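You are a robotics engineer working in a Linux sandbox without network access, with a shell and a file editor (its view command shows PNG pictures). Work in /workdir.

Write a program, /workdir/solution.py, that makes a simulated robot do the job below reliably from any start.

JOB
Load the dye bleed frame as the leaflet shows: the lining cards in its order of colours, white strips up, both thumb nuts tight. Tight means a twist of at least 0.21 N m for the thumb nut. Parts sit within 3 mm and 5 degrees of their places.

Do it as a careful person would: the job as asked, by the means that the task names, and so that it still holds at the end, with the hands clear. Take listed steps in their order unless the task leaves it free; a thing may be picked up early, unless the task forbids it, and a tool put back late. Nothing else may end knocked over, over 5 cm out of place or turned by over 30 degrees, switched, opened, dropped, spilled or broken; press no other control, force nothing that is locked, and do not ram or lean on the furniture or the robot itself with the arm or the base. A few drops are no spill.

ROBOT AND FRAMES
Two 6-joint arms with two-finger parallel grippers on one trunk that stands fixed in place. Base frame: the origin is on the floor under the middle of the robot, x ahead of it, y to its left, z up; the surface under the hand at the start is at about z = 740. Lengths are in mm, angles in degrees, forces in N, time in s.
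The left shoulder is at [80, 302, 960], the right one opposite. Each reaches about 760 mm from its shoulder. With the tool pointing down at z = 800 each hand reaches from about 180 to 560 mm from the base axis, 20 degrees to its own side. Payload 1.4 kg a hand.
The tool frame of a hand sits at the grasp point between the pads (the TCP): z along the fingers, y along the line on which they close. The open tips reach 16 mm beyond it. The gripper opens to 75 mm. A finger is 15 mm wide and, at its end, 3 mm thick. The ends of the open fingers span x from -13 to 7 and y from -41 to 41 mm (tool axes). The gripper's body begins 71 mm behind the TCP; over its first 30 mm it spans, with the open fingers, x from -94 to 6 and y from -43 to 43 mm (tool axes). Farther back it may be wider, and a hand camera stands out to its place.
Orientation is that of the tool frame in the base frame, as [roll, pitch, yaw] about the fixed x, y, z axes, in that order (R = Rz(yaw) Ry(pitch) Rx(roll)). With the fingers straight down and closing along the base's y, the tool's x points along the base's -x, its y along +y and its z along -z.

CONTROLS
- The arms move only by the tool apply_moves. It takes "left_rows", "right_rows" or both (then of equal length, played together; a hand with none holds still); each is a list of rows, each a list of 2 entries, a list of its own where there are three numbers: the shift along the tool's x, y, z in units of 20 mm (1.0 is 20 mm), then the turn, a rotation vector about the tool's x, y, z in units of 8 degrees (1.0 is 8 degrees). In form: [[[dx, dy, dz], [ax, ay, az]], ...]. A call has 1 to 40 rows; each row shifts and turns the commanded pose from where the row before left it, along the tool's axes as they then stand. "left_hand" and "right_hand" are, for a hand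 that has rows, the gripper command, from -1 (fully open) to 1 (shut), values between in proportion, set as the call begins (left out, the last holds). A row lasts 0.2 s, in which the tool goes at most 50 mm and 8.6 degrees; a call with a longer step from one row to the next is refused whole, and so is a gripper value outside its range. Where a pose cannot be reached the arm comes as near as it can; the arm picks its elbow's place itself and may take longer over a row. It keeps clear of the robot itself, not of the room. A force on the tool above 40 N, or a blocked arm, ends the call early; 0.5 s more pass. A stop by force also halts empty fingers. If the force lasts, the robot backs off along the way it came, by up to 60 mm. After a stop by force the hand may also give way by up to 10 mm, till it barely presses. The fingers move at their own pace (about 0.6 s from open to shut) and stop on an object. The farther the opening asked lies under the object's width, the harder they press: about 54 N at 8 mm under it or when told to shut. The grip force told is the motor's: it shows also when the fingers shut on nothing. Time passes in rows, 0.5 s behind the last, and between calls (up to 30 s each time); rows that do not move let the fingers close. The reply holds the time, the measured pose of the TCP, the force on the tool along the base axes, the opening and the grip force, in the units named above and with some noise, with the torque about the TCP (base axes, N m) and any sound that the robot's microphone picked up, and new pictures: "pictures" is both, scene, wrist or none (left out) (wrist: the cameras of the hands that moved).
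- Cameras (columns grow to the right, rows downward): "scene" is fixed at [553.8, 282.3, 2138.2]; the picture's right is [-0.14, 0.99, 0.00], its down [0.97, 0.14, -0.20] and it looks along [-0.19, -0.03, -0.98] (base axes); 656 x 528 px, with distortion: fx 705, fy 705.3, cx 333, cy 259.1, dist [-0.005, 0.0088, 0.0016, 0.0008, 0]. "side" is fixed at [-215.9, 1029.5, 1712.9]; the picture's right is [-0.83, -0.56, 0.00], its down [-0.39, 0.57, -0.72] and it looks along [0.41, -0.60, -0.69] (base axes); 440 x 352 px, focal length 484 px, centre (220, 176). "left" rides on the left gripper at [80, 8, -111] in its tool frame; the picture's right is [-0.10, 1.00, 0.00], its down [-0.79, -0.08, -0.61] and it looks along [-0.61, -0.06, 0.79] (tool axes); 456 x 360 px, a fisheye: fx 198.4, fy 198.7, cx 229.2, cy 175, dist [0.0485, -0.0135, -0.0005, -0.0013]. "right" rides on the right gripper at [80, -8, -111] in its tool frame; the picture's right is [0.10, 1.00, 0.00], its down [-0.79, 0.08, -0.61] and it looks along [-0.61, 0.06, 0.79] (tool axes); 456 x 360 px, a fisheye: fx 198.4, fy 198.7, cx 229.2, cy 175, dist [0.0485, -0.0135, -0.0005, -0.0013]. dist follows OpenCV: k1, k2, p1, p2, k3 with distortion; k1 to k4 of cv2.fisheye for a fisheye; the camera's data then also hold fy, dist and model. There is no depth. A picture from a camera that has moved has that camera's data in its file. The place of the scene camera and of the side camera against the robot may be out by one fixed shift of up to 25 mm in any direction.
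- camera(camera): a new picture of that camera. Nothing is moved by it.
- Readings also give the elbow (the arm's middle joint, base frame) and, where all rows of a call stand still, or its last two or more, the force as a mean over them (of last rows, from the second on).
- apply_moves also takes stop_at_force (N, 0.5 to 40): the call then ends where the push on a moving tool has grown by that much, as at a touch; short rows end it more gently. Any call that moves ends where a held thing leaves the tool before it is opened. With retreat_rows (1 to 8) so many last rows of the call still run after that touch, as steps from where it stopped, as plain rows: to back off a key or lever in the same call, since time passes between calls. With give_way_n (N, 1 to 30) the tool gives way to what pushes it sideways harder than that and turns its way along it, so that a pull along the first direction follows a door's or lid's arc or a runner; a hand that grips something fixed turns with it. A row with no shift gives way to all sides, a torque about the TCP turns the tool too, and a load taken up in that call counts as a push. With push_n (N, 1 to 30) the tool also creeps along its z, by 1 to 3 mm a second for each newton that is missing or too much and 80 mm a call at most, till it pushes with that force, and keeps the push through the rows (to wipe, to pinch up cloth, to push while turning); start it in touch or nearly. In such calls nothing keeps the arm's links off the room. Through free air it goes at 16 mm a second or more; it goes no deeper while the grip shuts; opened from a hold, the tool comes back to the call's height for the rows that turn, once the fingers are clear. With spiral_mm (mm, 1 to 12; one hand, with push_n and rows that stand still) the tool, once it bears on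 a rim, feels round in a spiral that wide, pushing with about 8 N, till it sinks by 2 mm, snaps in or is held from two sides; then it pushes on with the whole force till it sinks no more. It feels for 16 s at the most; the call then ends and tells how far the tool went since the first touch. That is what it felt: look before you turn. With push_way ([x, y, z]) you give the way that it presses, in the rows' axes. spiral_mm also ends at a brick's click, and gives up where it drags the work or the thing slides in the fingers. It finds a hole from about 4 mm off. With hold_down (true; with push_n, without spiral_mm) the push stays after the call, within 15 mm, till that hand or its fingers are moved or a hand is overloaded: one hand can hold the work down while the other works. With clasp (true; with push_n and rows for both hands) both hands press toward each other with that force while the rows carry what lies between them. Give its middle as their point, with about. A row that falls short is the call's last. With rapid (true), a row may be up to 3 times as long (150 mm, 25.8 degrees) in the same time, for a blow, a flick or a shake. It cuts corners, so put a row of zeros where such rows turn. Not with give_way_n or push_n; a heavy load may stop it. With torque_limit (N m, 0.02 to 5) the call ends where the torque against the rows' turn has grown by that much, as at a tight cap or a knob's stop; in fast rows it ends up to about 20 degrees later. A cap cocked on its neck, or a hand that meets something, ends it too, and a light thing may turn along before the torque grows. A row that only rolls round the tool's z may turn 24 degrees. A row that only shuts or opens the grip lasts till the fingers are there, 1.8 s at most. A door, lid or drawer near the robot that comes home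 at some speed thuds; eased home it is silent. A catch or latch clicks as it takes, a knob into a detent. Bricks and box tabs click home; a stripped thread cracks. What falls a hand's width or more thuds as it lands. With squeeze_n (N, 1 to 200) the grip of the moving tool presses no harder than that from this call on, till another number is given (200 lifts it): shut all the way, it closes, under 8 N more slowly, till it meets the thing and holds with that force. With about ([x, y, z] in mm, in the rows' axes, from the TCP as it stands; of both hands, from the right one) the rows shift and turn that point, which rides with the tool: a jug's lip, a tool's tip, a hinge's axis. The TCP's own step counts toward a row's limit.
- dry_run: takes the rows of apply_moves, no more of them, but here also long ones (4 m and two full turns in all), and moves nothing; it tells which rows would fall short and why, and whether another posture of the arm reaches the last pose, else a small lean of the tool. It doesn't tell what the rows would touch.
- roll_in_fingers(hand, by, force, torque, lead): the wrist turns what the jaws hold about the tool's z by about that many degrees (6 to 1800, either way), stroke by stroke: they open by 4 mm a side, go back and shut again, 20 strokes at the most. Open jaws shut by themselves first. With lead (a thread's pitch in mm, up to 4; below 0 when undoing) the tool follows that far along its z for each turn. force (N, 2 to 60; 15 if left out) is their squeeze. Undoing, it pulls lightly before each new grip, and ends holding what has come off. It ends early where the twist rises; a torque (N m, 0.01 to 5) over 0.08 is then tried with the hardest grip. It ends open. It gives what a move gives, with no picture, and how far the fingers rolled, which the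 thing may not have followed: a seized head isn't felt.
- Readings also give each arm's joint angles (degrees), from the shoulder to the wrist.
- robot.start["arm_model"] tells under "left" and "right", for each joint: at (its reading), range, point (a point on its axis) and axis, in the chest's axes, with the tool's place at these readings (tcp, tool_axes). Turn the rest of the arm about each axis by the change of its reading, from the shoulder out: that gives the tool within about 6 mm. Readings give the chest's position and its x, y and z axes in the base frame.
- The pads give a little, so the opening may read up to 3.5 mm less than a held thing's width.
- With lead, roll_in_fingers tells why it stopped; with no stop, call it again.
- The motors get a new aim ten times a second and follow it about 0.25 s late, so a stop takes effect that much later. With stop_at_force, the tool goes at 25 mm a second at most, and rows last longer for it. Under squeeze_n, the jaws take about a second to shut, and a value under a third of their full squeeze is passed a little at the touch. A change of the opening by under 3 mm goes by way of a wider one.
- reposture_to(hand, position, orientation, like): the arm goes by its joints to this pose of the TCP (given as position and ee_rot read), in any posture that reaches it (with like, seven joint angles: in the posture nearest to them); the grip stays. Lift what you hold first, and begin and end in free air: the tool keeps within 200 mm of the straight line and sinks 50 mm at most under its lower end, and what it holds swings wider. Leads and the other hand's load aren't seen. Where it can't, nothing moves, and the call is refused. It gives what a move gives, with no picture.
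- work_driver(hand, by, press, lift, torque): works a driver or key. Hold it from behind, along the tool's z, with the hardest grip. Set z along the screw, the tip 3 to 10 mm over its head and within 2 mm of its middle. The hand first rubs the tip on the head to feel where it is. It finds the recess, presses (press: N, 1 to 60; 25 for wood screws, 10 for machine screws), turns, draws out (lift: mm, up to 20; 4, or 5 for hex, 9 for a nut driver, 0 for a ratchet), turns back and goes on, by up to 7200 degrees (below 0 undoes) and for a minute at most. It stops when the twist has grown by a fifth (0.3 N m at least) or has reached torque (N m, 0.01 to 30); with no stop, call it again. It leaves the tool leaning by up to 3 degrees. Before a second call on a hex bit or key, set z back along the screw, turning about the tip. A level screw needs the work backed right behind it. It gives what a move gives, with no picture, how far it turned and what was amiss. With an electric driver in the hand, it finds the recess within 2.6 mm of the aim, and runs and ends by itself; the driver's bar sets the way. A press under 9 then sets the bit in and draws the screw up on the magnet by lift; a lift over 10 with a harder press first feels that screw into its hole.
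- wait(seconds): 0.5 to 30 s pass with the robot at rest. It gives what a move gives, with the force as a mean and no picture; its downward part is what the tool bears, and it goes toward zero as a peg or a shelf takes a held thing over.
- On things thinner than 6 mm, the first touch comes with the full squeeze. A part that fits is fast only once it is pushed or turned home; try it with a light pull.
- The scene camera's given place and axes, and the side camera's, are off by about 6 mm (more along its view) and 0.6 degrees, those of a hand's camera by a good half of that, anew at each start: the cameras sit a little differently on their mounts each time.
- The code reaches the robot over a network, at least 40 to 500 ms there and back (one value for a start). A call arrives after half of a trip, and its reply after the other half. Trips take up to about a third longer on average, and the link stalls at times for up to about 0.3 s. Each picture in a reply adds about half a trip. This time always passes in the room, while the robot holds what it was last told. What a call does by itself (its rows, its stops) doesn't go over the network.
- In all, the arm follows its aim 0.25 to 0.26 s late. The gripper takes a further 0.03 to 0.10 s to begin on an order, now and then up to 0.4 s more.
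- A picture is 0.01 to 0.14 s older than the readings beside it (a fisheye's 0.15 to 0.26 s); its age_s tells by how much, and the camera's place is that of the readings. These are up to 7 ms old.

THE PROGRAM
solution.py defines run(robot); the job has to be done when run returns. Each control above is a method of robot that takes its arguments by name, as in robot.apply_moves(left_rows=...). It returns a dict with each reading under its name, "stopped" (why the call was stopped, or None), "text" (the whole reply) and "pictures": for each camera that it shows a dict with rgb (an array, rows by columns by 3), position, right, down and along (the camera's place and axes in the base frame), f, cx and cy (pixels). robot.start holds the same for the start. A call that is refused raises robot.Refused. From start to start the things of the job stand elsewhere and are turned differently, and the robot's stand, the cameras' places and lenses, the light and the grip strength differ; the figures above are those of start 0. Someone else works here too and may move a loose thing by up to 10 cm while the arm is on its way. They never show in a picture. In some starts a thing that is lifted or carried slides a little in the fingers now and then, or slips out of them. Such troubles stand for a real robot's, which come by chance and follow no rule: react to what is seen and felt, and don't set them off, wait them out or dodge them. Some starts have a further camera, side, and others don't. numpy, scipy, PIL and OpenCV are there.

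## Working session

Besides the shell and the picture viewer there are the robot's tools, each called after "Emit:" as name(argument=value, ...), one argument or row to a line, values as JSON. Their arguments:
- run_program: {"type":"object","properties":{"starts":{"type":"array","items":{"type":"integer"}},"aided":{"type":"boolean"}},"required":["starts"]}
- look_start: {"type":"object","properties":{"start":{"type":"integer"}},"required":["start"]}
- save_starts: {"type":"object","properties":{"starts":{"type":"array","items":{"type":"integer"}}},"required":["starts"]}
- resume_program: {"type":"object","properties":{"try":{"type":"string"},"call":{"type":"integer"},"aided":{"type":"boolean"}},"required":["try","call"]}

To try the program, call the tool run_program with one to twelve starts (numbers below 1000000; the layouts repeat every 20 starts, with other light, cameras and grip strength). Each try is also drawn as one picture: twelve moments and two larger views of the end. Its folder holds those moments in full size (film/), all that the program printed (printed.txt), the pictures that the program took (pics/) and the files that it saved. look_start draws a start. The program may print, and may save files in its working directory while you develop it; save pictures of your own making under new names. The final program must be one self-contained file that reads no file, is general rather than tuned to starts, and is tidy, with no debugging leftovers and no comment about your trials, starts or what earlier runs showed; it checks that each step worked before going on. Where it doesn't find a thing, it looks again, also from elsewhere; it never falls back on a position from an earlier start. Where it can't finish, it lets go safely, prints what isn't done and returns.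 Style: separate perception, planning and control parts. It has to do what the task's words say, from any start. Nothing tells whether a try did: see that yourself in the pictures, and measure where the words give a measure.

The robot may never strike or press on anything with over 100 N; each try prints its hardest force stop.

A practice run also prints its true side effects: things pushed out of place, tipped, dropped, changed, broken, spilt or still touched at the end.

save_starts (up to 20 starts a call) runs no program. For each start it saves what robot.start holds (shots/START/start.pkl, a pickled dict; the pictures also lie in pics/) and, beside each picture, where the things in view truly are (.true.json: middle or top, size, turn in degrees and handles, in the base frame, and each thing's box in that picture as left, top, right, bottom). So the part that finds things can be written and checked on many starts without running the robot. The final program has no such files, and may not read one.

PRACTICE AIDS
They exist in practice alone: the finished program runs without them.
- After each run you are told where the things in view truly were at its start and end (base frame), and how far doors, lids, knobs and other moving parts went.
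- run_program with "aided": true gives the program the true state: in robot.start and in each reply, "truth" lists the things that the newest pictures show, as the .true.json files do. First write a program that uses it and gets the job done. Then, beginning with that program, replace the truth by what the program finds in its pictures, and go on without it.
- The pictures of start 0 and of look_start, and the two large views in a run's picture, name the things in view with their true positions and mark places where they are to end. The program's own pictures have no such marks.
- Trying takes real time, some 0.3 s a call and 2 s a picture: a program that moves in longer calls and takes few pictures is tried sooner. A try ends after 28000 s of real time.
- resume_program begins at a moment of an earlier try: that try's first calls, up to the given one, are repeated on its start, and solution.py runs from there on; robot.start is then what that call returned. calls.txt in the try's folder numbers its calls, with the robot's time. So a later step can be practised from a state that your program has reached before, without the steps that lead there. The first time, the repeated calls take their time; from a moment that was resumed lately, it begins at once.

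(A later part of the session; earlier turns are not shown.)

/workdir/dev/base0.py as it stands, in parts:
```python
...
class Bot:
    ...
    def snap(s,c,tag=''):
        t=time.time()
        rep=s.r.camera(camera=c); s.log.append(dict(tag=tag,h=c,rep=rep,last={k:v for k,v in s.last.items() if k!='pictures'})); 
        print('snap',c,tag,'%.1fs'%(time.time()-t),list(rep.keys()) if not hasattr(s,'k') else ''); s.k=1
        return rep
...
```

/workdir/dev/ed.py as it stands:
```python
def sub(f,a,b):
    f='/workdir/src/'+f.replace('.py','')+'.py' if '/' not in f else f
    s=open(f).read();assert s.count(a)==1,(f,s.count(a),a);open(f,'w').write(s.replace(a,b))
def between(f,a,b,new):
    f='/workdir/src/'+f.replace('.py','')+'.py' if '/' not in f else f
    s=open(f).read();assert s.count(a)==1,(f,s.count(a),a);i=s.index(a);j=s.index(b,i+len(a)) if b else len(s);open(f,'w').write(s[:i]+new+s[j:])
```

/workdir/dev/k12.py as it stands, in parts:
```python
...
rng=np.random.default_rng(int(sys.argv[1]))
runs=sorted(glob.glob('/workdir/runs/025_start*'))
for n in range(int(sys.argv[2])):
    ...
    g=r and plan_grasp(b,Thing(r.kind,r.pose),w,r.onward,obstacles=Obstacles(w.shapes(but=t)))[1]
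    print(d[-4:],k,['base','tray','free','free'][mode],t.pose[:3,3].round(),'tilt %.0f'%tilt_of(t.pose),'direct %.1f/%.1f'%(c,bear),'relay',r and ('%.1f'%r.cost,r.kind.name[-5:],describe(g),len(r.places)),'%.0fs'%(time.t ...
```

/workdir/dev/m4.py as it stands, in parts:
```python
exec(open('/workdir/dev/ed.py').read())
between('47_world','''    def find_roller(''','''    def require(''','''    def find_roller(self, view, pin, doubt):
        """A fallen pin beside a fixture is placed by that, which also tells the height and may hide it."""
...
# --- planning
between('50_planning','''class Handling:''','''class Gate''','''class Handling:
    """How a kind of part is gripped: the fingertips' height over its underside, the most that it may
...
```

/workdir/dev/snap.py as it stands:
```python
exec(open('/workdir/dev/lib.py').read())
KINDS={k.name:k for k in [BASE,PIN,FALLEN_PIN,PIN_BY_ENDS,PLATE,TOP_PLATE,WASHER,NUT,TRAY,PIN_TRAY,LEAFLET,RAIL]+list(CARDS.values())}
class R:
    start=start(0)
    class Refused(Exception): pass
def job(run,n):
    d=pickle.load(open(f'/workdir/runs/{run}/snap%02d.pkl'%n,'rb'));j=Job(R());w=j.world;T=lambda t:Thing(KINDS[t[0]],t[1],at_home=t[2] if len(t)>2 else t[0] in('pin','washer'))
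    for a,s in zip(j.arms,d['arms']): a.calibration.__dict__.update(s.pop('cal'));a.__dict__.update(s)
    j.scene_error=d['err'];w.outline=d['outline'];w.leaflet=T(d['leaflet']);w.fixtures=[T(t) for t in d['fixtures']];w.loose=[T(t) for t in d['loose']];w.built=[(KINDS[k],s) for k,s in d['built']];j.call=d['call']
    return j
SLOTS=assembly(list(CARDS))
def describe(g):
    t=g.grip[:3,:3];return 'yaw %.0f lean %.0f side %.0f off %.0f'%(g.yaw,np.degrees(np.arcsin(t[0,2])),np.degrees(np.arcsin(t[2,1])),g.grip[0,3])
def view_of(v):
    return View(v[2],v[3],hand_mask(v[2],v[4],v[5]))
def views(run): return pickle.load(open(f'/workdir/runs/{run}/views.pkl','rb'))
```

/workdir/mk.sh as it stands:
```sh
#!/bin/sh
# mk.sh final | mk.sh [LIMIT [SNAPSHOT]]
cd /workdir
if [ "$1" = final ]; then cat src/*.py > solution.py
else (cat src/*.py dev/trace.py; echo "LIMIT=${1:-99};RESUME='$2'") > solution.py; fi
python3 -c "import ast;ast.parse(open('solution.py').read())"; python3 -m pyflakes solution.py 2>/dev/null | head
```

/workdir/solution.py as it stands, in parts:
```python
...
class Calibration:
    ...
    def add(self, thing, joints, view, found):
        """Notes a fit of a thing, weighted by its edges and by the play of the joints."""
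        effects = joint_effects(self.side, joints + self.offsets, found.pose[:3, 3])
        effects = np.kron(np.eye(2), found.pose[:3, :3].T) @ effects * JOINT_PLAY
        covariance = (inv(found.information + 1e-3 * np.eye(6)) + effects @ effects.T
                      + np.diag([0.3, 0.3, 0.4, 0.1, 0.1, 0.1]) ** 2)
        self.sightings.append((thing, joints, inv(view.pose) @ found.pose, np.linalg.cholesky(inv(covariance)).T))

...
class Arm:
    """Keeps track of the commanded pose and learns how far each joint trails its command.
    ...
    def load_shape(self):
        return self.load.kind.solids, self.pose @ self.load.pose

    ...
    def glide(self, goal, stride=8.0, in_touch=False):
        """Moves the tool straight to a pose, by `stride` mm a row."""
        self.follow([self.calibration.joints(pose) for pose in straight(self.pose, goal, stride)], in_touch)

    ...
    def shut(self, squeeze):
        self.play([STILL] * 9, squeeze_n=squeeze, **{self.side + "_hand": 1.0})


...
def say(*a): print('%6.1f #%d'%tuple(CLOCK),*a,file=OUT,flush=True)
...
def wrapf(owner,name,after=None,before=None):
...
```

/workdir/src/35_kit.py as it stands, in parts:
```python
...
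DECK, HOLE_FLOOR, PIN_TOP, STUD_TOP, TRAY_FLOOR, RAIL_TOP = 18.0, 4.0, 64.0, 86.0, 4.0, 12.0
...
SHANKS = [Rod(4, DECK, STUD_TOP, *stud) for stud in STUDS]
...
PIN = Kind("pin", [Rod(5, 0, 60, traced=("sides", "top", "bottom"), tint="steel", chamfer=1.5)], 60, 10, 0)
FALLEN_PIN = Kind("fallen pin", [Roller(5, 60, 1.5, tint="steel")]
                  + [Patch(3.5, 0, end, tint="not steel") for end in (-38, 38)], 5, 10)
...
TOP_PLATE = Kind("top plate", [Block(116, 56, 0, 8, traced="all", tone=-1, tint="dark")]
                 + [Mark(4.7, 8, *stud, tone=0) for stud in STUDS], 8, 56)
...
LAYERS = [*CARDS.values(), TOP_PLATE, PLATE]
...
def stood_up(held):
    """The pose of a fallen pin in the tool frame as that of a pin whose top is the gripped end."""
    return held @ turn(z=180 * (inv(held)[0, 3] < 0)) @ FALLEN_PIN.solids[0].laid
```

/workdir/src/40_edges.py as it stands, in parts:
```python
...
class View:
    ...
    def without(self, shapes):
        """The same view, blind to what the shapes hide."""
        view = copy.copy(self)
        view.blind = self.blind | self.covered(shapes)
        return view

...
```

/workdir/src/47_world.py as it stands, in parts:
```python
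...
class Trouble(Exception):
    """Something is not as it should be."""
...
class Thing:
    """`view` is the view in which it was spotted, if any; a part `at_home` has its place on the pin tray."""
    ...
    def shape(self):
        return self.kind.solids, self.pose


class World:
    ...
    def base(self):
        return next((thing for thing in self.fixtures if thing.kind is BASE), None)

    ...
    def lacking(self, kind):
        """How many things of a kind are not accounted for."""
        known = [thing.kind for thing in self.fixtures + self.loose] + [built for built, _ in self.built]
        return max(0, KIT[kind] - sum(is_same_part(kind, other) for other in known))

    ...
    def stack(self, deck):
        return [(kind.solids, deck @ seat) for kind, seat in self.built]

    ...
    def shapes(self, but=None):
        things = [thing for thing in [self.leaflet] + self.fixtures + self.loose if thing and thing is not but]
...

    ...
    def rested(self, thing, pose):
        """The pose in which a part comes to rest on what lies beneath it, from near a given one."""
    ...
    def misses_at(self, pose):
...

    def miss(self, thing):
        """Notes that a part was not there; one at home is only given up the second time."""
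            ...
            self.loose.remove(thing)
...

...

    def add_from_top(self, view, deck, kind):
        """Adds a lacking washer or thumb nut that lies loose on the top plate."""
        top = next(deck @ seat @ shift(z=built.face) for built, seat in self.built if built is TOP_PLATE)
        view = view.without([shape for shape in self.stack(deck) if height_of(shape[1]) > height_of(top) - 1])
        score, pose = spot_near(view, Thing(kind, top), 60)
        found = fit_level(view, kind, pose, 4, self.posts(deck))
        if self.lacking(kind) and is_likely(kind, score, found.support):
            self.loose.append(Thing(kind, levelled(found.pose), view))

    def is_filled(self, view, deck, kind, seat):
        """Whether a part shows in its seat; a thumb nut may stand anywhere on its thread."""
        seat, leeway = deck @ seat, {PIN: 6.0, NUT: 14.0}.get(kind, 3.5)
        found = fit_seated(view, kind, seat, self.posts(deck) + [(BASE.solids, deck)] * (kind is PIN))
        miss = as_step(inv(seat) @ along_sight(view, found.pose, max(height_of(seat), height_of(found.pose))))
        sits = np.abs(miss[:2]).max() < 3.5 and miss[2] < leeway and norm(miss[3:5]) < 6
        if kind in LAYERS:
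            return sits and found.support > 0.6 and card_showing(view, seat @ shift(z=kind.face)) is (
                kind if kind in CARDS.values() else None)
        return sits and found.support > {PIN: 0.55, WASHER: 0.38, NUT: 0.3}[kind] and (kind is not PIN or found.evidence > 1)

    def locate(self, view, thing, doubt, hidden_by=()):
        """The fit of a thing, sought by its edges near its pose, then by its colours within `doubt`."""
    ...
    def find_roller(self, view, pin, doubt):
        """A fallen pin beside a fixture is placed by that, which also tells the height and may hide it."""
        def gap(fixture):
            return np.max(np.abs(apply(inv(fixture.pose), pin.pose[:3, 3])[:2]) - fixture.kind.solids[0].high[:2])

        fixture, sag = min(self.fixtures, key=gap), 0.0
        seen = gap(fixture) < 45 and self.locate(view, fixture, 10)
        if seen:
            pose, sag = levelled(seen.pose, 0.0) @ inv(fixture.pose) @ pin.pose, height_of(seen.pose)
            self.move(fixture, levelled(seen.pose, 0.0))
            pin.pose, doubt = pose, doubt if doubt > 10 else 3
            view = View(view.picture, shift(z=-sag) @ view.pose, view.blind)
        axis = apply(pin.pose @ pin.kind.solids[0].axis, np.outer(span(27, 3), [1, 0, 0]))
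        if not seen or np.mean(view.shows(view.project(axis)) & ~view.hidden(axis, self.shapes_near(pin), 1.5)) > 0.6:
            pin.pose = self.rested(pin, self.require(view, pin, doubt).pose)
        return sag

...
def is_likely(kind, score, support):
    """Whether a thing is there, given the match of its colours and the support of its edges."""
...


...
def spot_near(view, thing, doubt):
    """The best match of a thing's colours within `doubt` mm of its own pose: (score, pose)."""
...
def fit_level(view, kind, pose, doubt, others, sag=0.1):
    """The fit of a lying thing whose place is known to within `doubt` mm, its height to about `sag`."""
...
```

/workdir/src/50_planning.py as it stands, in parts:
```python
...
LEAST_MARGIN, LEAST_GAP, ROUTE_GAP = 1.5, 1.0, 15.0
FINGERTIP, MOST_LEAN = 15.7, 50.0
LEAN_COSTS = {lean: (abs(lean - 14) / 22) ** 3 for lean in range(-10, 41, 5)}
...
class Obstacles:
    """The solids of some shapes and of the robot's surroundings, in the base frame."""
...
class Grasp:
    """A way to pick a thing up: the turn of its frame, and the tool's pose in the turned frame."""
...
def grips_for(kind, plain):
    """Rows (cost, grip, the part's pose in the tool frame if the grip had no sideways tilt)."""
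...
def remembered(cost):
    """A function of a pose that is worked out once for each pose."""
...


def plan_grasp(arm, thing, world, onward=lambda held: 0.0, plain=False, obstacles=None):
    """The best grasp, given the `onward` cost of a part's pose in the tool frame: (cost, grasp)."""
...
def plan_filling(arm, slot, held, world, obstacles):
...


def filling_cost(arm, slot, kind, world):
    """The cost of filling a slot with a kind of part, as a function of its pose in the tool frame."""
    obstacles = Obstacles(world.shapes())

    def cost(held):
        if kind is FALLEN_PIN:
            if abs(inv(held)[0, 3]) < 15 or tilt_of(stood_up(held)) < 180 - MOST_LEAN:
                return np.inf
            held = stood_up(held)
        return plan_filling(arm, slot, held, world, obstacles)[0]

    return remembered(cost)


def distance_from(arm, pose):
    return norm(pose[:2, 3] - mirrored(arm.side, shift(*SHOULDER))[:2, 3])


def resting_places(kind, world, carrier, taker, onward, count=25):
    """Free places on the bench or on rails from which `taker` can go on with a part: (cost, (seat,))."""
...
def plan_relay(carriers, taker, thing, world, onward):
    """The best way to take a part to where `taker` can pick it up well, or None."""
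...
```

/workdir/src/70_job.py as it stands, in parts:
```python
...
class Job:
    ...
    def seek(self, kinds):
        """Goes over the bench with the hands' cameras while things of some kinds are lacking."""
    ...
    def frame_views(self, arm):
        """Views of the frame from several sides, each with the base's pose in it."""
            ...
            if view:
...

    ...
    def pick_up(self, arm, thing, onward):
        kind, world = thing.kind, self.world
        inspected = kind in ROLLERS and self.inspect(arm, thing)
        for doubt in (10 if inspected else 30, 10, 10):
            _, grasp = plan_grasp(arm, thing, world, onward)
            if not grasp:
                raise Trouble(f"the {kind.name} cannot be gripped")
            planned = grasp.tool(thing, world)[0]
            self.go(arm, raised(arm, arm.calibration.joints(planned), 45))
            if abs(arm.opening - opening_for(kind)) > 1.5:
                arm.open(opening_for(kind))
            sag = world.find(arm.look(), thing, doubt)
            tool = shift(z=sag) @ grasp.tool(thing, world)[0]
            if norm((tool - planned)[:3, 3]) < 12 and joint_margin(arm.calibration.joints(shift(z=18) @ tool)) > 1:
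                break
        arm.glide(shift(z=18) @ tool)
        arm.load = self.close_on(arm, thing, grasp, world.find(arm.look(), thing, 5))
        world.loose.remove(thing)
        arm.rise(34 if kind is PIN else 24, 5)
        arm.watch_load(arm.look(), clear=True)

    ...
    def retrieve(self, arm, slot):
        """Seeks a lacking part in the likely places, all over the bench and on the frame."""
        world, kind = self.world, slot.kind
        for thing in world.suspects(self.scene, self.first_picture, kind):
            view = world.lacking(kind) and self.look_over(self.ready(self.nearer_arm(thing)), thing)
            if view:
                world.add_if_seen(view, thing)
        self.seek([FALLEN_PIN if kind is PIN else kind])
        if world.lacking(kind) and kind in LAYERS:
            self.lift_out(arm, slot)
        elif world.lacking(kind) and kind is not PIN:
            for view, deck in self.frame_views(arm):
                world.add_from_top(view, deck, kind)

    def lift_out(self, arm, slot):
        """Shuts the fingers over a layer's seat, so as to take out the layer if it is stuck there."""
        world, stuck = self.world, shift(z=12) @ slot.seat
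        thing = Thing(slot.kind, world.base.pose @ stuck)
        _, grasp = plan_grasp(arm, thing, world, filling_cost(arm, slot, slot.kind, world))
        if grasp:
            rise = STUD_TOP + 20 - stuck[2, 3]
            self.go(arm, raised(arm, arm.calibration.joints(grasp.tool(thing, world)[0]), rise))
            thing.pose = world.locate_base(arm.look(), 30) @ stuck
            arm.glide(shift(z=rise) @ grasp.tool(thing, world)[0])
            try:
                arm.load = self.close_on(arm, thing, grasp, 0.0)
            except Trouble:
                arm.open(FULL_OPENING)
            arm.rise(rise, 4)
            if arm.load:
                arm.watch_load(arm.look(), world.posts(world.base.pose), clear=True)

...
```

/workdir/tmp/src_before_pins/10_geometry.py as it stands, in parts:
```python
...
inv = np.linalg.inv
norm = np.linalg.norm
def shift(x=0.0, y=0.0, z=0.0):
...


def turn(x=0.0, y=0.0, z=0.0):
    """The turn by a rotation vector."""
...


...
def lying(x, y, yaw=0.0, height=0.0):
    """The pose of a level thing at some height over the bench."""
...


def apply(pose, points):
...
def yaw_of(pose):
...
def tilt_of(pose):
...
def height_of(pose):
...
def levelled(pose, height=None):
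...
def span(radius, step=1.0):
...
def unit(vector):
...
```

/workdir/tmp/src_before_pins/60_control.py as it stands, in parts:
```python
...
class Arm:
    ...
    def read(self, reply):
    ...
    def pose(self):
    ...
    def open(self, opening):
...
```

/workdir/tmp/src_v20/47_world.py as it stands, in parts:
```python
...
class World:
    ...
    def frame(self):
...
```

```bash
cd /workdir; cat > dev/k13.py <<'E'
exec(open('/workdir/dev/snap.py').read())
j=job('026_start2016',3);w=j.world;b=j.builder
for t in [t for t in w.loose if t.kind is PIN]: w.loose.remove(t)
print([(t.kind.name,t.pose[:3,3].round(),round(yaw_of(t.pose))) for t in w.fixtures+w.loose if t.kind not in LAYERS])
t=Thing(FALLEN_PIN,lying(339.57,157.73,76));t.pose=w.rested(t,t.pose);print(t.pose[:3,3],tilt_of(t.pose));w.loose.append(t)
slot=SLOTS[3];on=filling_cost(b,slot,FALLEN_PIN,w)
print('direct',plan_grasp(b,t,w,on)[0],'any',plan_grasp(b,t,w)[0])
print([(describe(Grasp(0,g)),round(on(h),1)) for c,g,h in grips_for(FALLEN_PIN,True) if on(h)<np.inf])
pl=resting_places(FALLEN_PIN,w,b,b,on);print(len(pl),[(round(c,1),s[0][:2,3].round(),round(yaw_of(s[0]))) for c,s in pl[:5]])
r=plan_relay([b],b,t,w,on);print(r and r.cost)
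for dx,dy in [(0,0),(3,-3),(-2,2),(2.2,-0.4),(-3,0.7)]:
    t.pose=w.rested(t,lying(339.57+dx,157.73+dy,76));r=plan_relay([b],b,t,w,on);print(dx,dy,round(tilt_of(t.pose)),plan_grasp(b,t,w)[0],r and r.cost)
E
python3 dev/k13.py
```

```text
[('tray', array([ 476., -123.,  740.]), 86), ('tray', array([495., 496., 740.]), 90), ('pin tray', array([388., 174., 740.]), -74), ('base', array([541., 145., 740.]), 74), ('washer', array([355., 196., 752.]), -74), ('washer', array([372., 138., 752.]), -74), ('thumb nut', array([565., 294., 740.]), 0), ('thumb nut', array([385., 307., 742.]), 0)]
[339.57 157.73 742.35] 4.969740728110289
direct inf any 2.2046713731557728
[]
0 []
None
0 0 5 2.2046713731557728 None
3 -3 5 2.1952131289746033 None
-2 2 5 2.1261252988521226 None
2.2 -0.4 5 2.6258273218039263 None
-3 0.7 4 1.9992145776488917 None
```

```bash
cd /workdir; cat > dev/k14.py <<'E'
# ridge search on the deck
exec(open('/workdir/dev/snap.py').read())
for run in sys.argv[1:]:
    V,F=views(run);res=[]
    for i,(n,tag,vi,kn,p0,p1,oth) in enumerate(F):
        if tag=='seated' and kn=='pin' and F[i-1][3]=='base' and V[vi][5]>70:
            deck=F[i-1][5];v=view_of(V[vi]);T=V[vi][7] or [];T=T['things'] if isinstance(T,dict) else T
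            posts=[((SHANKS if a=='shanks' else KINDS[a].solids),p) for a,p in oth if a!='base']
            t0=time.time()
            f=max((fit_level(v,FALLEN_PIN,deck@shift(z=DECK)@turn(z=y),42,posts) for y in (0,90)),key=lambda f:f.support)
            on=any('pin' in t['name'] and 30<t['tilt']<150 and t['centre'][2]>760 and norm(np.array(t['centre'][:2])-deck[:2,3])<75 for t in T)
            res.append('%d%s:%.2f%s'%(n,'*'*on,f.support,str(apply(inv(deck),f.pose[:3,3])[:2].round().astype(int)) if f.support>.45 else ''))
    print(run,' '.join(res),'%.1fs'%(time.time()-t0))
E
python3 dev/k14.py 026_start2007 026_start2000 026_start2002 & python3 dev/k14.py 026_start2011 026_start2014 026_start2018; wait; cat src/60_control.py
```

```text
026_start2011 19:0.49[ 18 -44] 21:0.50[ 28 -44] 23:0.30 61:0.46[-12 -44] 63:0.50[ 28 -44] 65:0.43 104:0.46[-18 -44] 106:0.49[ 28 -44] 109:0.43 127:0.47[-16 -45] 129:0.49[ 18 -45] 132:0.43 3.5s
026_start2014 19:0.43 21:0.35 23:0.31 44:0.46[-32 -43] 46:0.36 48:0.25 58:0.44 60:0.34 62:0.25 78:0.43 80:0.37 82:0.32 104:0.46[ -5 -42] 106:0.38 108:0.34 127:0.46[ -6 -42] 129:0.38 131:0.35 140:0.48[ -4 -42] 142:0.36 144:0.40 155:0.50[ -6 -42] 157:0.37 159:0.36 4.4s
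026_start2018 19:0.50[ 26 -44] 21:0.33 23:0.48[-18 -44] 63:0.52[ -5 -42] 65:0.37 67:0.47[-16 -44] 104:0.51[ -5 -42] 106:0.50[12 42] 108:0.47[-17 -44] 3.9s
026_start2007 19:0.55[-23 -43] 21:0.45 23:0.44 70:0.57[ -4 -42] 72:0.46[ -3 -42] 74:0.43 95*:0.70[-29 -10] 97*:0.53[-26 -13] 99*:0.61[-30 -12] 110*:0.71[-29 -12] 112*:0.57[-26 -12] 114*:0.61[-30 -12] 125*:0.70[-29  -1] 127*:0.57[-26 -12] 129*:0.63[-31 -12] 141*:0.70[-29  -1] 143*:0.54[-27 -13] 145*:0.61[-30 -12] 156*:0.67[-29 -11] 158*:0.62[-27 -13] 160*:0.62[-31 -12] 171*:0.70[-29 -11] 173*:0.59[-26 -13] 175*:0.61[-30 -12] 186*:0.70[-29 -11] 188*:0.62[-26 -12] 190*:0.63[-30 -12] 201*:0.71[-29 -11] 203*:0.55[-27 -12] 205*:0.63[-30 -12] 216*:0.71[-29 -12] 218*:0.59[-27 -13] 220*:0.62[-30 -11] 2.4s
026_start2000 19:0.27 21:0.47[-30 -44] 23:0.37 58:0.36 60:0.44 62:0.36 82:0.35 84:0.46[-30 -44] 86:0.35 4.7s
026_start2002 19:0.40 21:0.27 23:0.50[-29 -44] 46:0.33 48:0.36 50:0.47[-29 -44] 58:0.36 60:0.37 62:0.48[-29 -44] 80:0.39 82:0.33 84:0.48[-29 -44] 110:0.50[-27 -38] 112:0.42 114:0.43 2.0s
# ======================================================================================
# Control: one arm, moved in true bench coordinates in spite of its joints' friction.
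# ======================================================================================

ROW_SHIFT, ROW_TURN, MOST_ROWS = 20.0, 8.0, 40
STILL = [[0.0, 0.0, 0.0], [0.0, 0.0, 0.0]]
JOINT_SCATTER = np.array([0.07, 0.17, 0.22, 0.17, 0.12, 0.10])
JOINT_SETS = [np.array(moving) for moving in itertools.product([False, True], repeat=6) if any(moving)]


class Arm:
    """Keeps track of the commanded pose and learns how far each joint trails its command.
    `load` is the part in the fingers, with its pose in the tool frame."""

    def __init__(self, robot, side):
        self.robot, self.side = robot, side
        self.calibration = Calibration(side)
        self.lead_up = np.array([0.21, 0.66, 0.40, 0.22, 0.24, 0.25])
        self.lead_down = np.array([-0.21, -0.90, -0.58, -0.36, -0.24, -0.25])
        self.read(robot.start)
        self.aim, self.aim_known = forward(side, self.joints), True
        self.load = None

    def read(self, reply):
        side = self.side
        pose = shift(*reply[side + "_position"])
        pose[:3, :3] = Rotation.from_euler("xyz", reply[side + "_ee_rot"], degrees=True).as_matrix()
        self.reply, self.joints = reply, inverse(side, pose)
        self.opening = reply[side + "_grip_width"]
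        self.force = np.array(reply[side + "_contact_force"], float)
        self.moment = np.array(reply[side + "_moment"], float)

    @property
    def pose(self):
        return self.calibration.tool(self.joints)

    @property
    def load_shape(self):
        return self.load.kind.solids, self.pose @ self.load.pose

    def shapes(self):
        """Rough boxes around the arm and its hand."""
        joints = [mirrored(self.side, shift(*SHOULDER))[:3, 3], self.reply[self.side + "_elbow"],
                  apply(self.pose, WRIST_IN_TOOL - WRIST_LINK * UP)]
        link = [Block(90, 90, -45, 45)]
        return ([(link, shift(*point)) for ends in zip(joints, joints[1:]) for point in np.linspace(*ends, 5)]
                + [([Block(140, 90, -265, -140, x=-60), Block(215, 115, -140, 15)], self.pose)])

    def spheres(self):
        hand = hand_spheres(3 * round(self.opening / 3))
        return np.vstack([hand, moved_spheres(self.load.pose, part_spheres(self.load.kind))]) if self.load else hand

    def is_parked(self):
        return np.abs(self.joints - PARKED).max() < 5

    def holds(self, kind):
        return -4 < self.opening - kind.width < 0.8

    def look(self):
        self.play([STILL], pictures="wrist")
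        picture, mount = self.reply["pictures"][self.side], self.calibration.mount
        return View(picture, self.pose @ mount, hand_mask(picture, mount, self.opening))

    def watch_load(self, view, hidden_by=(), clear=False):
        """Checks how the load sits in the fingers. Only a `clear` view may refine what is known."""
        if not self.holds(self.load.kind):
            raise Trouble(f"the {self.load.kind.name} has left the fingers")
        steady, slid = fit_held(view, self.load.kind, self.load_shape[1], hidden_by)
        if slid or (clear and steady.support > LEAST_SUPPORT):
            self.load.pose = inv(self.pose) @ (slid or steady).pose

    def rows_to(self, joints):
        """Rows that take the commanded pose to these joint angles, rounded as the robot rounds."""
        goal, rows = forward(self.side, joints.clip(JOINT_LOW + 0.3, JOINT_HIGH - 0.3)), []
        step = as_step(inv(self.aim) @ goal)
        for left in range(int(max(norm(step[:3]) / 48, norm(step[3:]) / 8.3)) + 1, 0, -1):
            step = as_step(inv(self.aim) @ goal) / left
            step = np.r_[step[:3].round(1), step[3:].round(2)]
            self.aim = self.aim @ motion(step)
            rows.append([(step[:3] / ROW_SHIFT).tolist(), (step[3:] / ROW_TURN).tolist()])
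        return rows

    def play(self, rows, **options):
        for first in range(0, len(rows), MOST_ROWS):
            self.read(self.robot.apply_moves(**{self.side + "_rows": rows[first:first + MOST_ROWS]}, **options))
            if self.reply["stopped"]:
                self.aim, self.aim_known = forward(self.side, self.joints), False
                raise Trouble(f"the {self.side} arm was stopped: {self.reply['stopped']}")

    def take_aim(self):
        """After a stop, makes the commanded pose known again. The hand must be in free air."""
        self.aim, self.aim_known = forward(self.side, self.joints + self.lead(0)), True
        self.read(self.robot.reposture_to(
            hand=self.side, position=self.aim[:3, 3].tolist(),
            orientation=Rotation.from_matrix(self.aim[:3, :3]).as_euler("xyz", degrees=True).tolist()))

    def lead(self, way):
        """By how much the command must lead joints that move up (1), down (-1) or stay (0)."""
        return (self.lead_up + self.lead_down) / 2 + way * (self.lead_up - self.lead_down) / 2

    def learn_lead(self, way):
        surprise = (inverse(self.side, self.aim) - self.joints - self.lead(way)).clip(-0.4, 0.4)
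        surprise *= 0.12 * np.abs(way)
        self.lead_up += surprise * np.where(way > 0, 1.0, 0.4)
        self.lead_down += surprise * np.where(way < 0, 1.0, 0.4)

    def follow(self, path, in_touch=False):
        """Moves through joint angles, one row each."""
        rows, trailing, start = [], self.joints, self.joints
        for joints in path:
            trailing = trailing.clip(joints - 0.12, joints + 0.12)
            way = (joints - trailing) / 0.12
            rows += self.rows_to(joints + self.lead(way))
        self.play(rows)
        if self.aim_known and not in_touch:
            self.learn_lead(np.sign(way) * (way * (joints - start) > 1.5))

    def glide(self, goal, stride=8.0, in_touch=False):
        """Moves the tool straight to a pose, by `stride` mm a row."""
        self.follow([self.calibration.joints(pose) for pose in straight(self.pose, goal, stride)], in_touch)

    def rise(self, height, stride=8.0):
        self.follow(np.linspace(self.joints, raised(self, self.joints, height), int(height / stride) + 2)[1:], True)

    def miss(self, goal, point):
        """What is left of the way to a pose: the shift of a point of the tool, and the turn."""
        return np.r_[apply(goal, point) - apply(self.pose, point), as_step(goal @ inv(self.pose))[3:]]

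    def effects(self, point):
        return joint_effects(self.side, self.joints + self.calibration.offsets, apply(self.pose, point))

    def aiming_miss(self, goal, point, hover):
        """The miss that would be left if the shoulder alone lowered the point to the pose, and
        the joints' effects on it. Its third entry is the miss of the height of hovering."""
        effects, along_dip = self.effects(point), np.eye(6)
        along_dip[:2, 2] = -effects[:2, 1] / effects[2, 1]
        return along_dip @ self.miss(goal, point) + [0, 0, hover, 0, 0, 0], along_dip @ effects

    def settle(self, goal, point, tolerance, hover=0.0, tries=10):
        """Brings a point of the tool to where the pose has it, moving as few joints as will do."""
        for attempt in range(tries + 1):
            miss, effects = self.aiming_miss(goal, point, hover)
            if within(miss / tolerance / (1 + 0.05 * attempt)):
                return True
            if attempt < tries:
                step = steadiest_step(effects / np.reshape(tolerance, (6, 1)), miss / tolerance)
                self.nudge(step)
        return False

    def nudge(self, step):
        goal = self.joints + step + self.lead(np.sign(step))
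        self.play(self.rows_to((inverse(self.side, self.aim) + goal) / 2) + self.rows_to(goal))

    def dip(self, point, height):
        """Lowers a point of the tool to a height by the shoulder alone, which strays least."""
        step = np.zeros(6)
        step[1] = (BENCH + height - apply(self.pose, point)[2]) / self.effects(point)[2, 1]
        self.follow([self.joints + share * step for share in (0.25, 0.5, 0.75, 1.0)], in_touch=True)

    def open(self, opening):
        self.play([STILL] * 2, **{self.side + "_hand": float(np.clip(1 - 2 * opening / FULL_OPENING, -1, 1))})

    def let_go(self):
        kind, self.load = self.load.kind, None
        self.open(kind.width + 10)

    def shut(self, squeeze):
        self.play([STILL] * 9, squeeze_n=squeeze, **{self.side + "_hand": 1.0})


def straight(start, goal, stride):
    shifted, turned = goal[:3, 3] - start[:3, 3], as_step(goal @ inv(start))[3:]
    count = int(max(norm(shifted) / stride, norm(turned) / min(7.0, stride / 2))) + 1
    return [shift(*(start[:3, 3] + share * shifted)) @ turn(*(share * turned)) @ shift(*-start[:3, 3]) @ start
            for share in np.arange(1, count + 1) / count]


def within(miss):
    """Whether a miss, in units of its tolerances, is small enough."""
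    return max(norm(miss[:2]), abs(miss[2]), norm(miss[3:5]), abs(miss[5])) < 1


def steadiest_step(effects, miss):
    """The joint step that leaves the least miss, counting the scatter of every joint it moves."""
    scatter = np.square(effects * JOINT_SCATTER).sum(axis=0)
    best_cost, best = np.inf, None
    for moving in JOINT_SETS:
        step = np.zeros(6)
        used = effects[:, moving]
        step[moving] = np.linalg.solve(used.T @ used + 0.02 * np.eye(moving.sum()), used.T @ miss)
        cost = np.square(miss - effects @ step).sum() + scatter[moving].sum()
        if cost < best_cost:
            best_cost, best = cost, step
    return best
```

```bash
cd /workdir; cat > /tmp/e1.py <<'E'
exec(open('/workdir/dev/ed.py').read())
sub('47_world','''        seen = gap(fixture) < 45 and self.locate(view, fixture, 10)
        if seen:
''','''        steep = unit(view.pose[:3, 3] - pin.pose[:3, 3])[2] > 0.5
        seen = steep and gap(fixture) < 45 and self.locate(view, fixture, 10)
        if seen and seen.support > 0.75:
''')
between('47_world','    def add_from_top(','    def is_filled(','''    def add_from_top(self, view, deck, kind):
        """Adds a lacking pin that lies on the base, or a washer or thumb nut that lies on the top plate."""
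        if kind is PIN:
            kind, top = FALLEN_PIN, deck @ shift(z=DECK)
            found = max((fit_level(view, kind, top @ turn(z=yaw), 36, self.posts(deck)) for yaw in (0, 60, 120)),
                        key=lambda one: one.support)
            likely = found.support > 0.55 + 0.05 * self.misses_at(found.pose)
        else:
            top = next(deck @ seat @ shift(z=built.face) for built, seat in self.built if built is TOP_PLATE)
            view = view.without([shape for shape in self.stack(deck) if height_of(shape[1]) > height_of(top) - 1])
            score, pose = spot_near(view, Thing(kind, top), 60)
            found = fit_level(view, kind, pose, 4, self.posts(deck))
            likely = is_likely(kind, score, found.support)
        if self.lacking(kind) and likely:
            self.loose.append(Thing(kind, levelled(found.pose, height_of(top) - height_of(deck)), view))

''')
between('70_job','        self.seek([FALLEN_PIN if kind is PIN else kind])','    def lift_out(','''        if world.lacking(kind) and kind not in LAYERS:
            for view, deck in self.frame_views(arm):
                world.add_from_top(view, deck, kind)
        self.seek([FALLEN_PIN if kind is PIN else kind])
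        if world.lacking(kind) and kind in LAYERS:
            self.lift_out(arm, slot)

''')
sub('70_job','''            if not grasp:
                raise Trouble(f"the {kind.name} cannot be gripped")''','''            if not grasp:
                world.miss(thing)
                raise Trouble(f"the {kind.name} cannot be gripped")''')
between('50_planning','def filling_cost(','def distance_from(','''def filling_cost(arm, slot, kind, world):
    """The cost of filling a slot with a kind of part, as a function of its pose in the tool frame.
    A fallen pin that cannot go in as it is held can still be stood on the bench and gripped anew."""
    obstacles = Obstacles(world.shapes())

    def cost(held):
        if kind is not FALLEN_PIN:
            return plan_filling(arm, slot, held, world, obstacles)[0]
        if abs(inv(held)[0, 3]) < 15 or tilt_of(stood_up(held)) < 180 - MOST_LEAN:
            return np.inf
        return min(plan_filling(arm, slot, stood_up(held), world, obstacles)[0], STANDING_COST)

    return remembered(cost)


''')
sub('50_planning','FINGERTIP, MOST_LEAN = 15.7, 50.0','FINGERTIP, MOST_LEAN, STANDING_COST = 15.7, 50.0, 8.0')
E
cat dev/ed.py; python3 /tmp/e1.py; ./mk.sh final; python3 dev/k13.py; cat > dev/k15.py <<'E'
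# planning for pins lying on the deck
exec(open('/workdir/dev/snap.py').read())
rng=np.random.default_rng(int(sys.argv[1]))
runs=sorted(glob.glob('/workdir/runs/025_start*'))
for n in range(int(sys.argv[2])):
    d=runs[rng.integers(12)];j=job(d.split('/')[-1],0);w=j.world;b=j.builder
    pins=[t for t in w.loose if t.kind is PIN];k=rng.integers(4);pins.sort(key=lambda t:distance_from(b,t.pose))
    for t in pins[:k+1]: w.loose.remove(t)
    w.built=[(PIN,s.seat) for s in SLOTS[:k]];slot=SLOTS[k]
    O=Obstacles(w.shapes());axis=np.array([(x,0,5,4.8) for x in span(25,5)])
    while True:
        L=shift(rng.uniform(-58,58),rng.uniform(-42,42),DECK)@turn(z=rng.uniform(0,180));t=Thing(FALLEN_PIN,w.base.pose@L)
        if O.gap(axis,t.pose)>-0.1: break
    w.loose.append(t);t0=time.time();on=filling_cost(b,slot,FALLEN_PIN,w)
    bear=min(c+on(h) for c,_,h in grips_for(FALLEN_PIN,True))+3.2
    c=plan_grasp(b,t,w,on)[0];r=plan_relay([b],b,t,w,on)
    g=r and plan_grasp(b,Thing(r.kind,r.pose),w,r.onward,obstacles=Obstacles(w.shapes(but=t)))[1]
    print(d[-4:],k,L[:2,3].round(),round(yaw_of(L)),'direct %.1f/%.1f'%(c,bear),'relay',r and ('%.1f'%r.cost,r.kind.name[-5:],describe(g),len(r.places)),'%.0fs'%(time.time()-t0),flush=True)
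E
python3 dev/k15.py 1 12 > tmp/o1 & python3 dev/k15.py 2 12 > tmp/o2; wait; cat tmp/o1 tmp/o2
```

```text
def sub(f,a,b):
    f='/workdir/src/'+f.replace('.py','')+'.py' if '/' not in f else f
    s=open(f).read();assert s.count(a)==1,(f,s.count(a),a);open(f,'w').write(s.replace(a,b))
def between(f,a,b,new):
    f='/workdir/src/'+f.replace('.py','')+'.py' if '/' not in f else f
    s=open(f).read();assert s.count(a)==1,(f,s.count(a),a);i=s.index(a);j=s.index(b,i+len(a)) if b else len(s);open(f,'w').write(s[:i]+new+s[j:])
[('tray', array([ 476., -123.,  740.]), 86), ('tray', array([495., 496., 740.]), 90), ('pin tray', array([388., 174., 740.]), -74), ('base', array([541., 145., 740.]), 74), ('washer', array([355., 196., 752.]), -74), ('washer', array([372., 138., 752.]), -74), ('thumb nut', array([565., 294., 740.]), 0), ('thumb nut', array([385., 307., 742.]), 0)]
[339.57 157.73 742.35] 4.969740728110289
direct 17.909136876932312 any 2.2046713731557728
[('yaw 0 lean 43 side 0 off -28', 8.0), ('yaw 0 lean 43 side 0 off -24', 8.0)]
25 [(np.float64(13.8), array([330.,  60.]), 45), (np.float64(15.9), array([330.,  60.]), 68), (np.float64(13.5), array([330.,  60.]), 90), (np.float64(13.1), array([330.,  60.]), 112), (np.float64(13.3), array([330.,  60.]), 135)]
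8.898378880451485
0 0 5 2.2046713731557728 8.898378880451485
3 -3 5 2.1952131289746033 8.886791403329049
-2 2 5 2.1261252988521226 8.809072171675956
2.2 -0.4 5 2.6258273218039263 9.32002217894857
-3 0.7 4 1.9992145776488917 8.69142853229011
2005 2 [29.  3.] 59 direct inf/6.1 relay None 1s
2005 3 [-23.  -4.] 24 direct inf/10.2 relay ('7.7', 'ends)', 'yaw 180 lean 30 side 0 off -4', 25) 1s
2004 1 [54. 19.] 97 direct 6.5/7.1 relay ('5.7', 'ends)', 'yaw 0 lean 15 side 0 off -6', 25) 1s
2019 1 [-39.  39.] 93 direct 4.1/6.2 relay ('4.5', 'n pin', 'yaw 0 lean 0 side 0 off 1', 25) 1s
2003 0 [14. 23.] 110 direct 4.1/6.2 relay ('4.9', 'n pin', 'yaw 180 lean 30 side 0 off -4', 25) 1s
2014 3 [-53.   2.] 83 direct inf/7.2 relay ('5.4', 'ends)', 'yaw 0 lean 0 side 0 off 1', 25) 1s
2004 0 [16. 30.] 107 direct inf/7.2 relay ('5.5', 'n pin', 'yaw 180 lean 30 side 0 off -4', 25) 1s
2014 1 [ 29. -30.] 148 direct inf/6.4 relay ('5.8', 'n pin', 'yaw 180 lean -15 side 0 off 3', 25) 1s
2000 2 [ 33. -26.] 144 direct 4.4/6.2 relay ('6.9', 'n pin', 'yaw 0 lean 43 side 0 off -28', 25) 1s
2004 0 [-49.  30.] 155 direct inf/7.2 relay ('8.9', 'ends)', 'yaw 0 lean 30 side 0 off -4', 25) 1s
2018 3 [ -3. -19.] 1 direct inf/6.3 relay ('6.5', 'n pin', 'yaw 180 lean 30 side 0 off 5', 25) 1s
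2018 2 [-33.  12.] 145 direct 4.5/6.3 relay ('4.7', 'ends)', 'yaw 0 lean 0 side 0 off -2', 25) 1s
2018 1 [-23.  26.] 17 direct inf/6.4 relay ('4.9', 'n pin', 'yaw 0 lean 15 side 0 off 8', 25) 1s
2004 2 [-26.  13.] 101 direct inf/6.7 relay ('6.2', 'n pin', 'yaw 180 lean 30 side 0 off -26', 25) 1s
2003 0 [-8. 14.] 76 direct 4.0/6.2 relay ('5.1', 'n pin', 'yaw 180 lean 30 side 0 off -22', 25) 1s
2002 2 [45. 23.] 57 direct 4.4/6.2 relay ('6.4', 'n pin', 'yaw 0 lean -15 side 0 off 12', 25) 1s
2018 3 [-3. 16.] 19 direct inf/6.3 relay ('7.6', 'n pin', 'yaw 180 lean 15 side 0 off -10', 25) 1s
2005 0 [-35.  32.] 122 direct 6.8/6.1 relay ('5.0', 'n pin', 'yaw 0 lean 0 side 0 off 1', 25) 1s
2005 3 [11. 30.] 79 direct 11.0/10.2 relay ('7.7', 'n pin', 'yaw 180 lean 0 side 0 off 10', 25) 1s
2005 3 [13. 28.] 90 direct 11.4/10.2 relay ('10.2', 'ends)', 'yaw 0 lean 15 side 0 off 3', 25) 1s
2001 2 [-19.   2.] 39 direct inf/6.2 relay ('5.8', 'ends)', 'yaw 180 lean 30 side 0 off -4', 25) 1s
2003 0 [-54.  17.] 82 direct 4.0/6.2 relay ('4.8', 'ends)', 'yaw 180 lean 15 side 0 off -6', 25) 1s
2003 3 [ 39. -10.] 175 direct 9.1/10.7 relay ('9.5', 'n pin', 'yaw 0 lean 43 side 0 off -28', 25) 1s
2014 2 [-45. -40.] 150 direct 7.4/6.2 relay ('4.7', 'ends)', 'yaw 0 lean 0 side 0 off 1', 25) 1s
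```

```bash
cd /workdir; cat > dev/pindrop.py <<'E'


# ---- harness: drop pins on their way
START=int(os.getcwd().split('start')[-1]) if 'start' in os.getcwd() else 0
DROP=dict(armed=False,done=set(),rng=np.random.default_rng(START))
def _arm_drop(j,arm,slot,bias):
    n=len(j.world.built)
    if slot.kind is PIN and n in (1,2,3) and n not in DROP['done']: DROP['done'].add(n);DROP['armed']=True
wrapf(Job,'approach',before=_arm_drop)
_follow=Arm.follow
def follow(s,path,in_touch=False):
    if DROP['armed'] and s.load:
        DROP['armed']=False;rng=DROP['rng']
        if rng.random()<0.25: _follow(s,path[:max(1,int(len(path)*rng.uniform(0.15,1.0)))])
        else:
            _follow(s,path);d=(JOB[0].world.base.pose-s.load_shape[1])[:2,3]*rng.uniform(0.2,0.5)
            s.glide(shift(*d,0)@s.pose@turn(*rng.normal(0,4,2)))
        say('DROP at',s.load_shape[1][:3,3])
        s.open(s.opening+6);s.shut(200);raise Trouble('dropped on purpose')
    _follow(s,path,in_touch)
Arm.follow=follow
if START>=3000:
    _pf=plan_filling
    def plan_filling(arm,slot,held,*a): return (np.inf,None) if slot.kind is PIN and tilt_of(held)<138 else _pf(arm,slot,held,*a)
MAXT=14
def _truth_pins(j):
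    T=j.arms[0].robot.camera(camera='scene').get('truth') or [];T=T['things'] if isinstance(T,dict) else T
    say('   true pins',[(t['centre'],t['yaw'],t['tilt']) for t in T if 'pin' in t['name'] and (172>t['tilt']>8 or abs(t['centre'][2]-774)>2)])
wrapf(Job,'survey',lambda r,j:DROP['done'] and _truth_pins(j))
E
./mk.sh 4; cat dev/pindrop.py >> solution.py; python3 -c "import ast;ast.parse(open('solution.py').read())"
```

```text
(no output)
```

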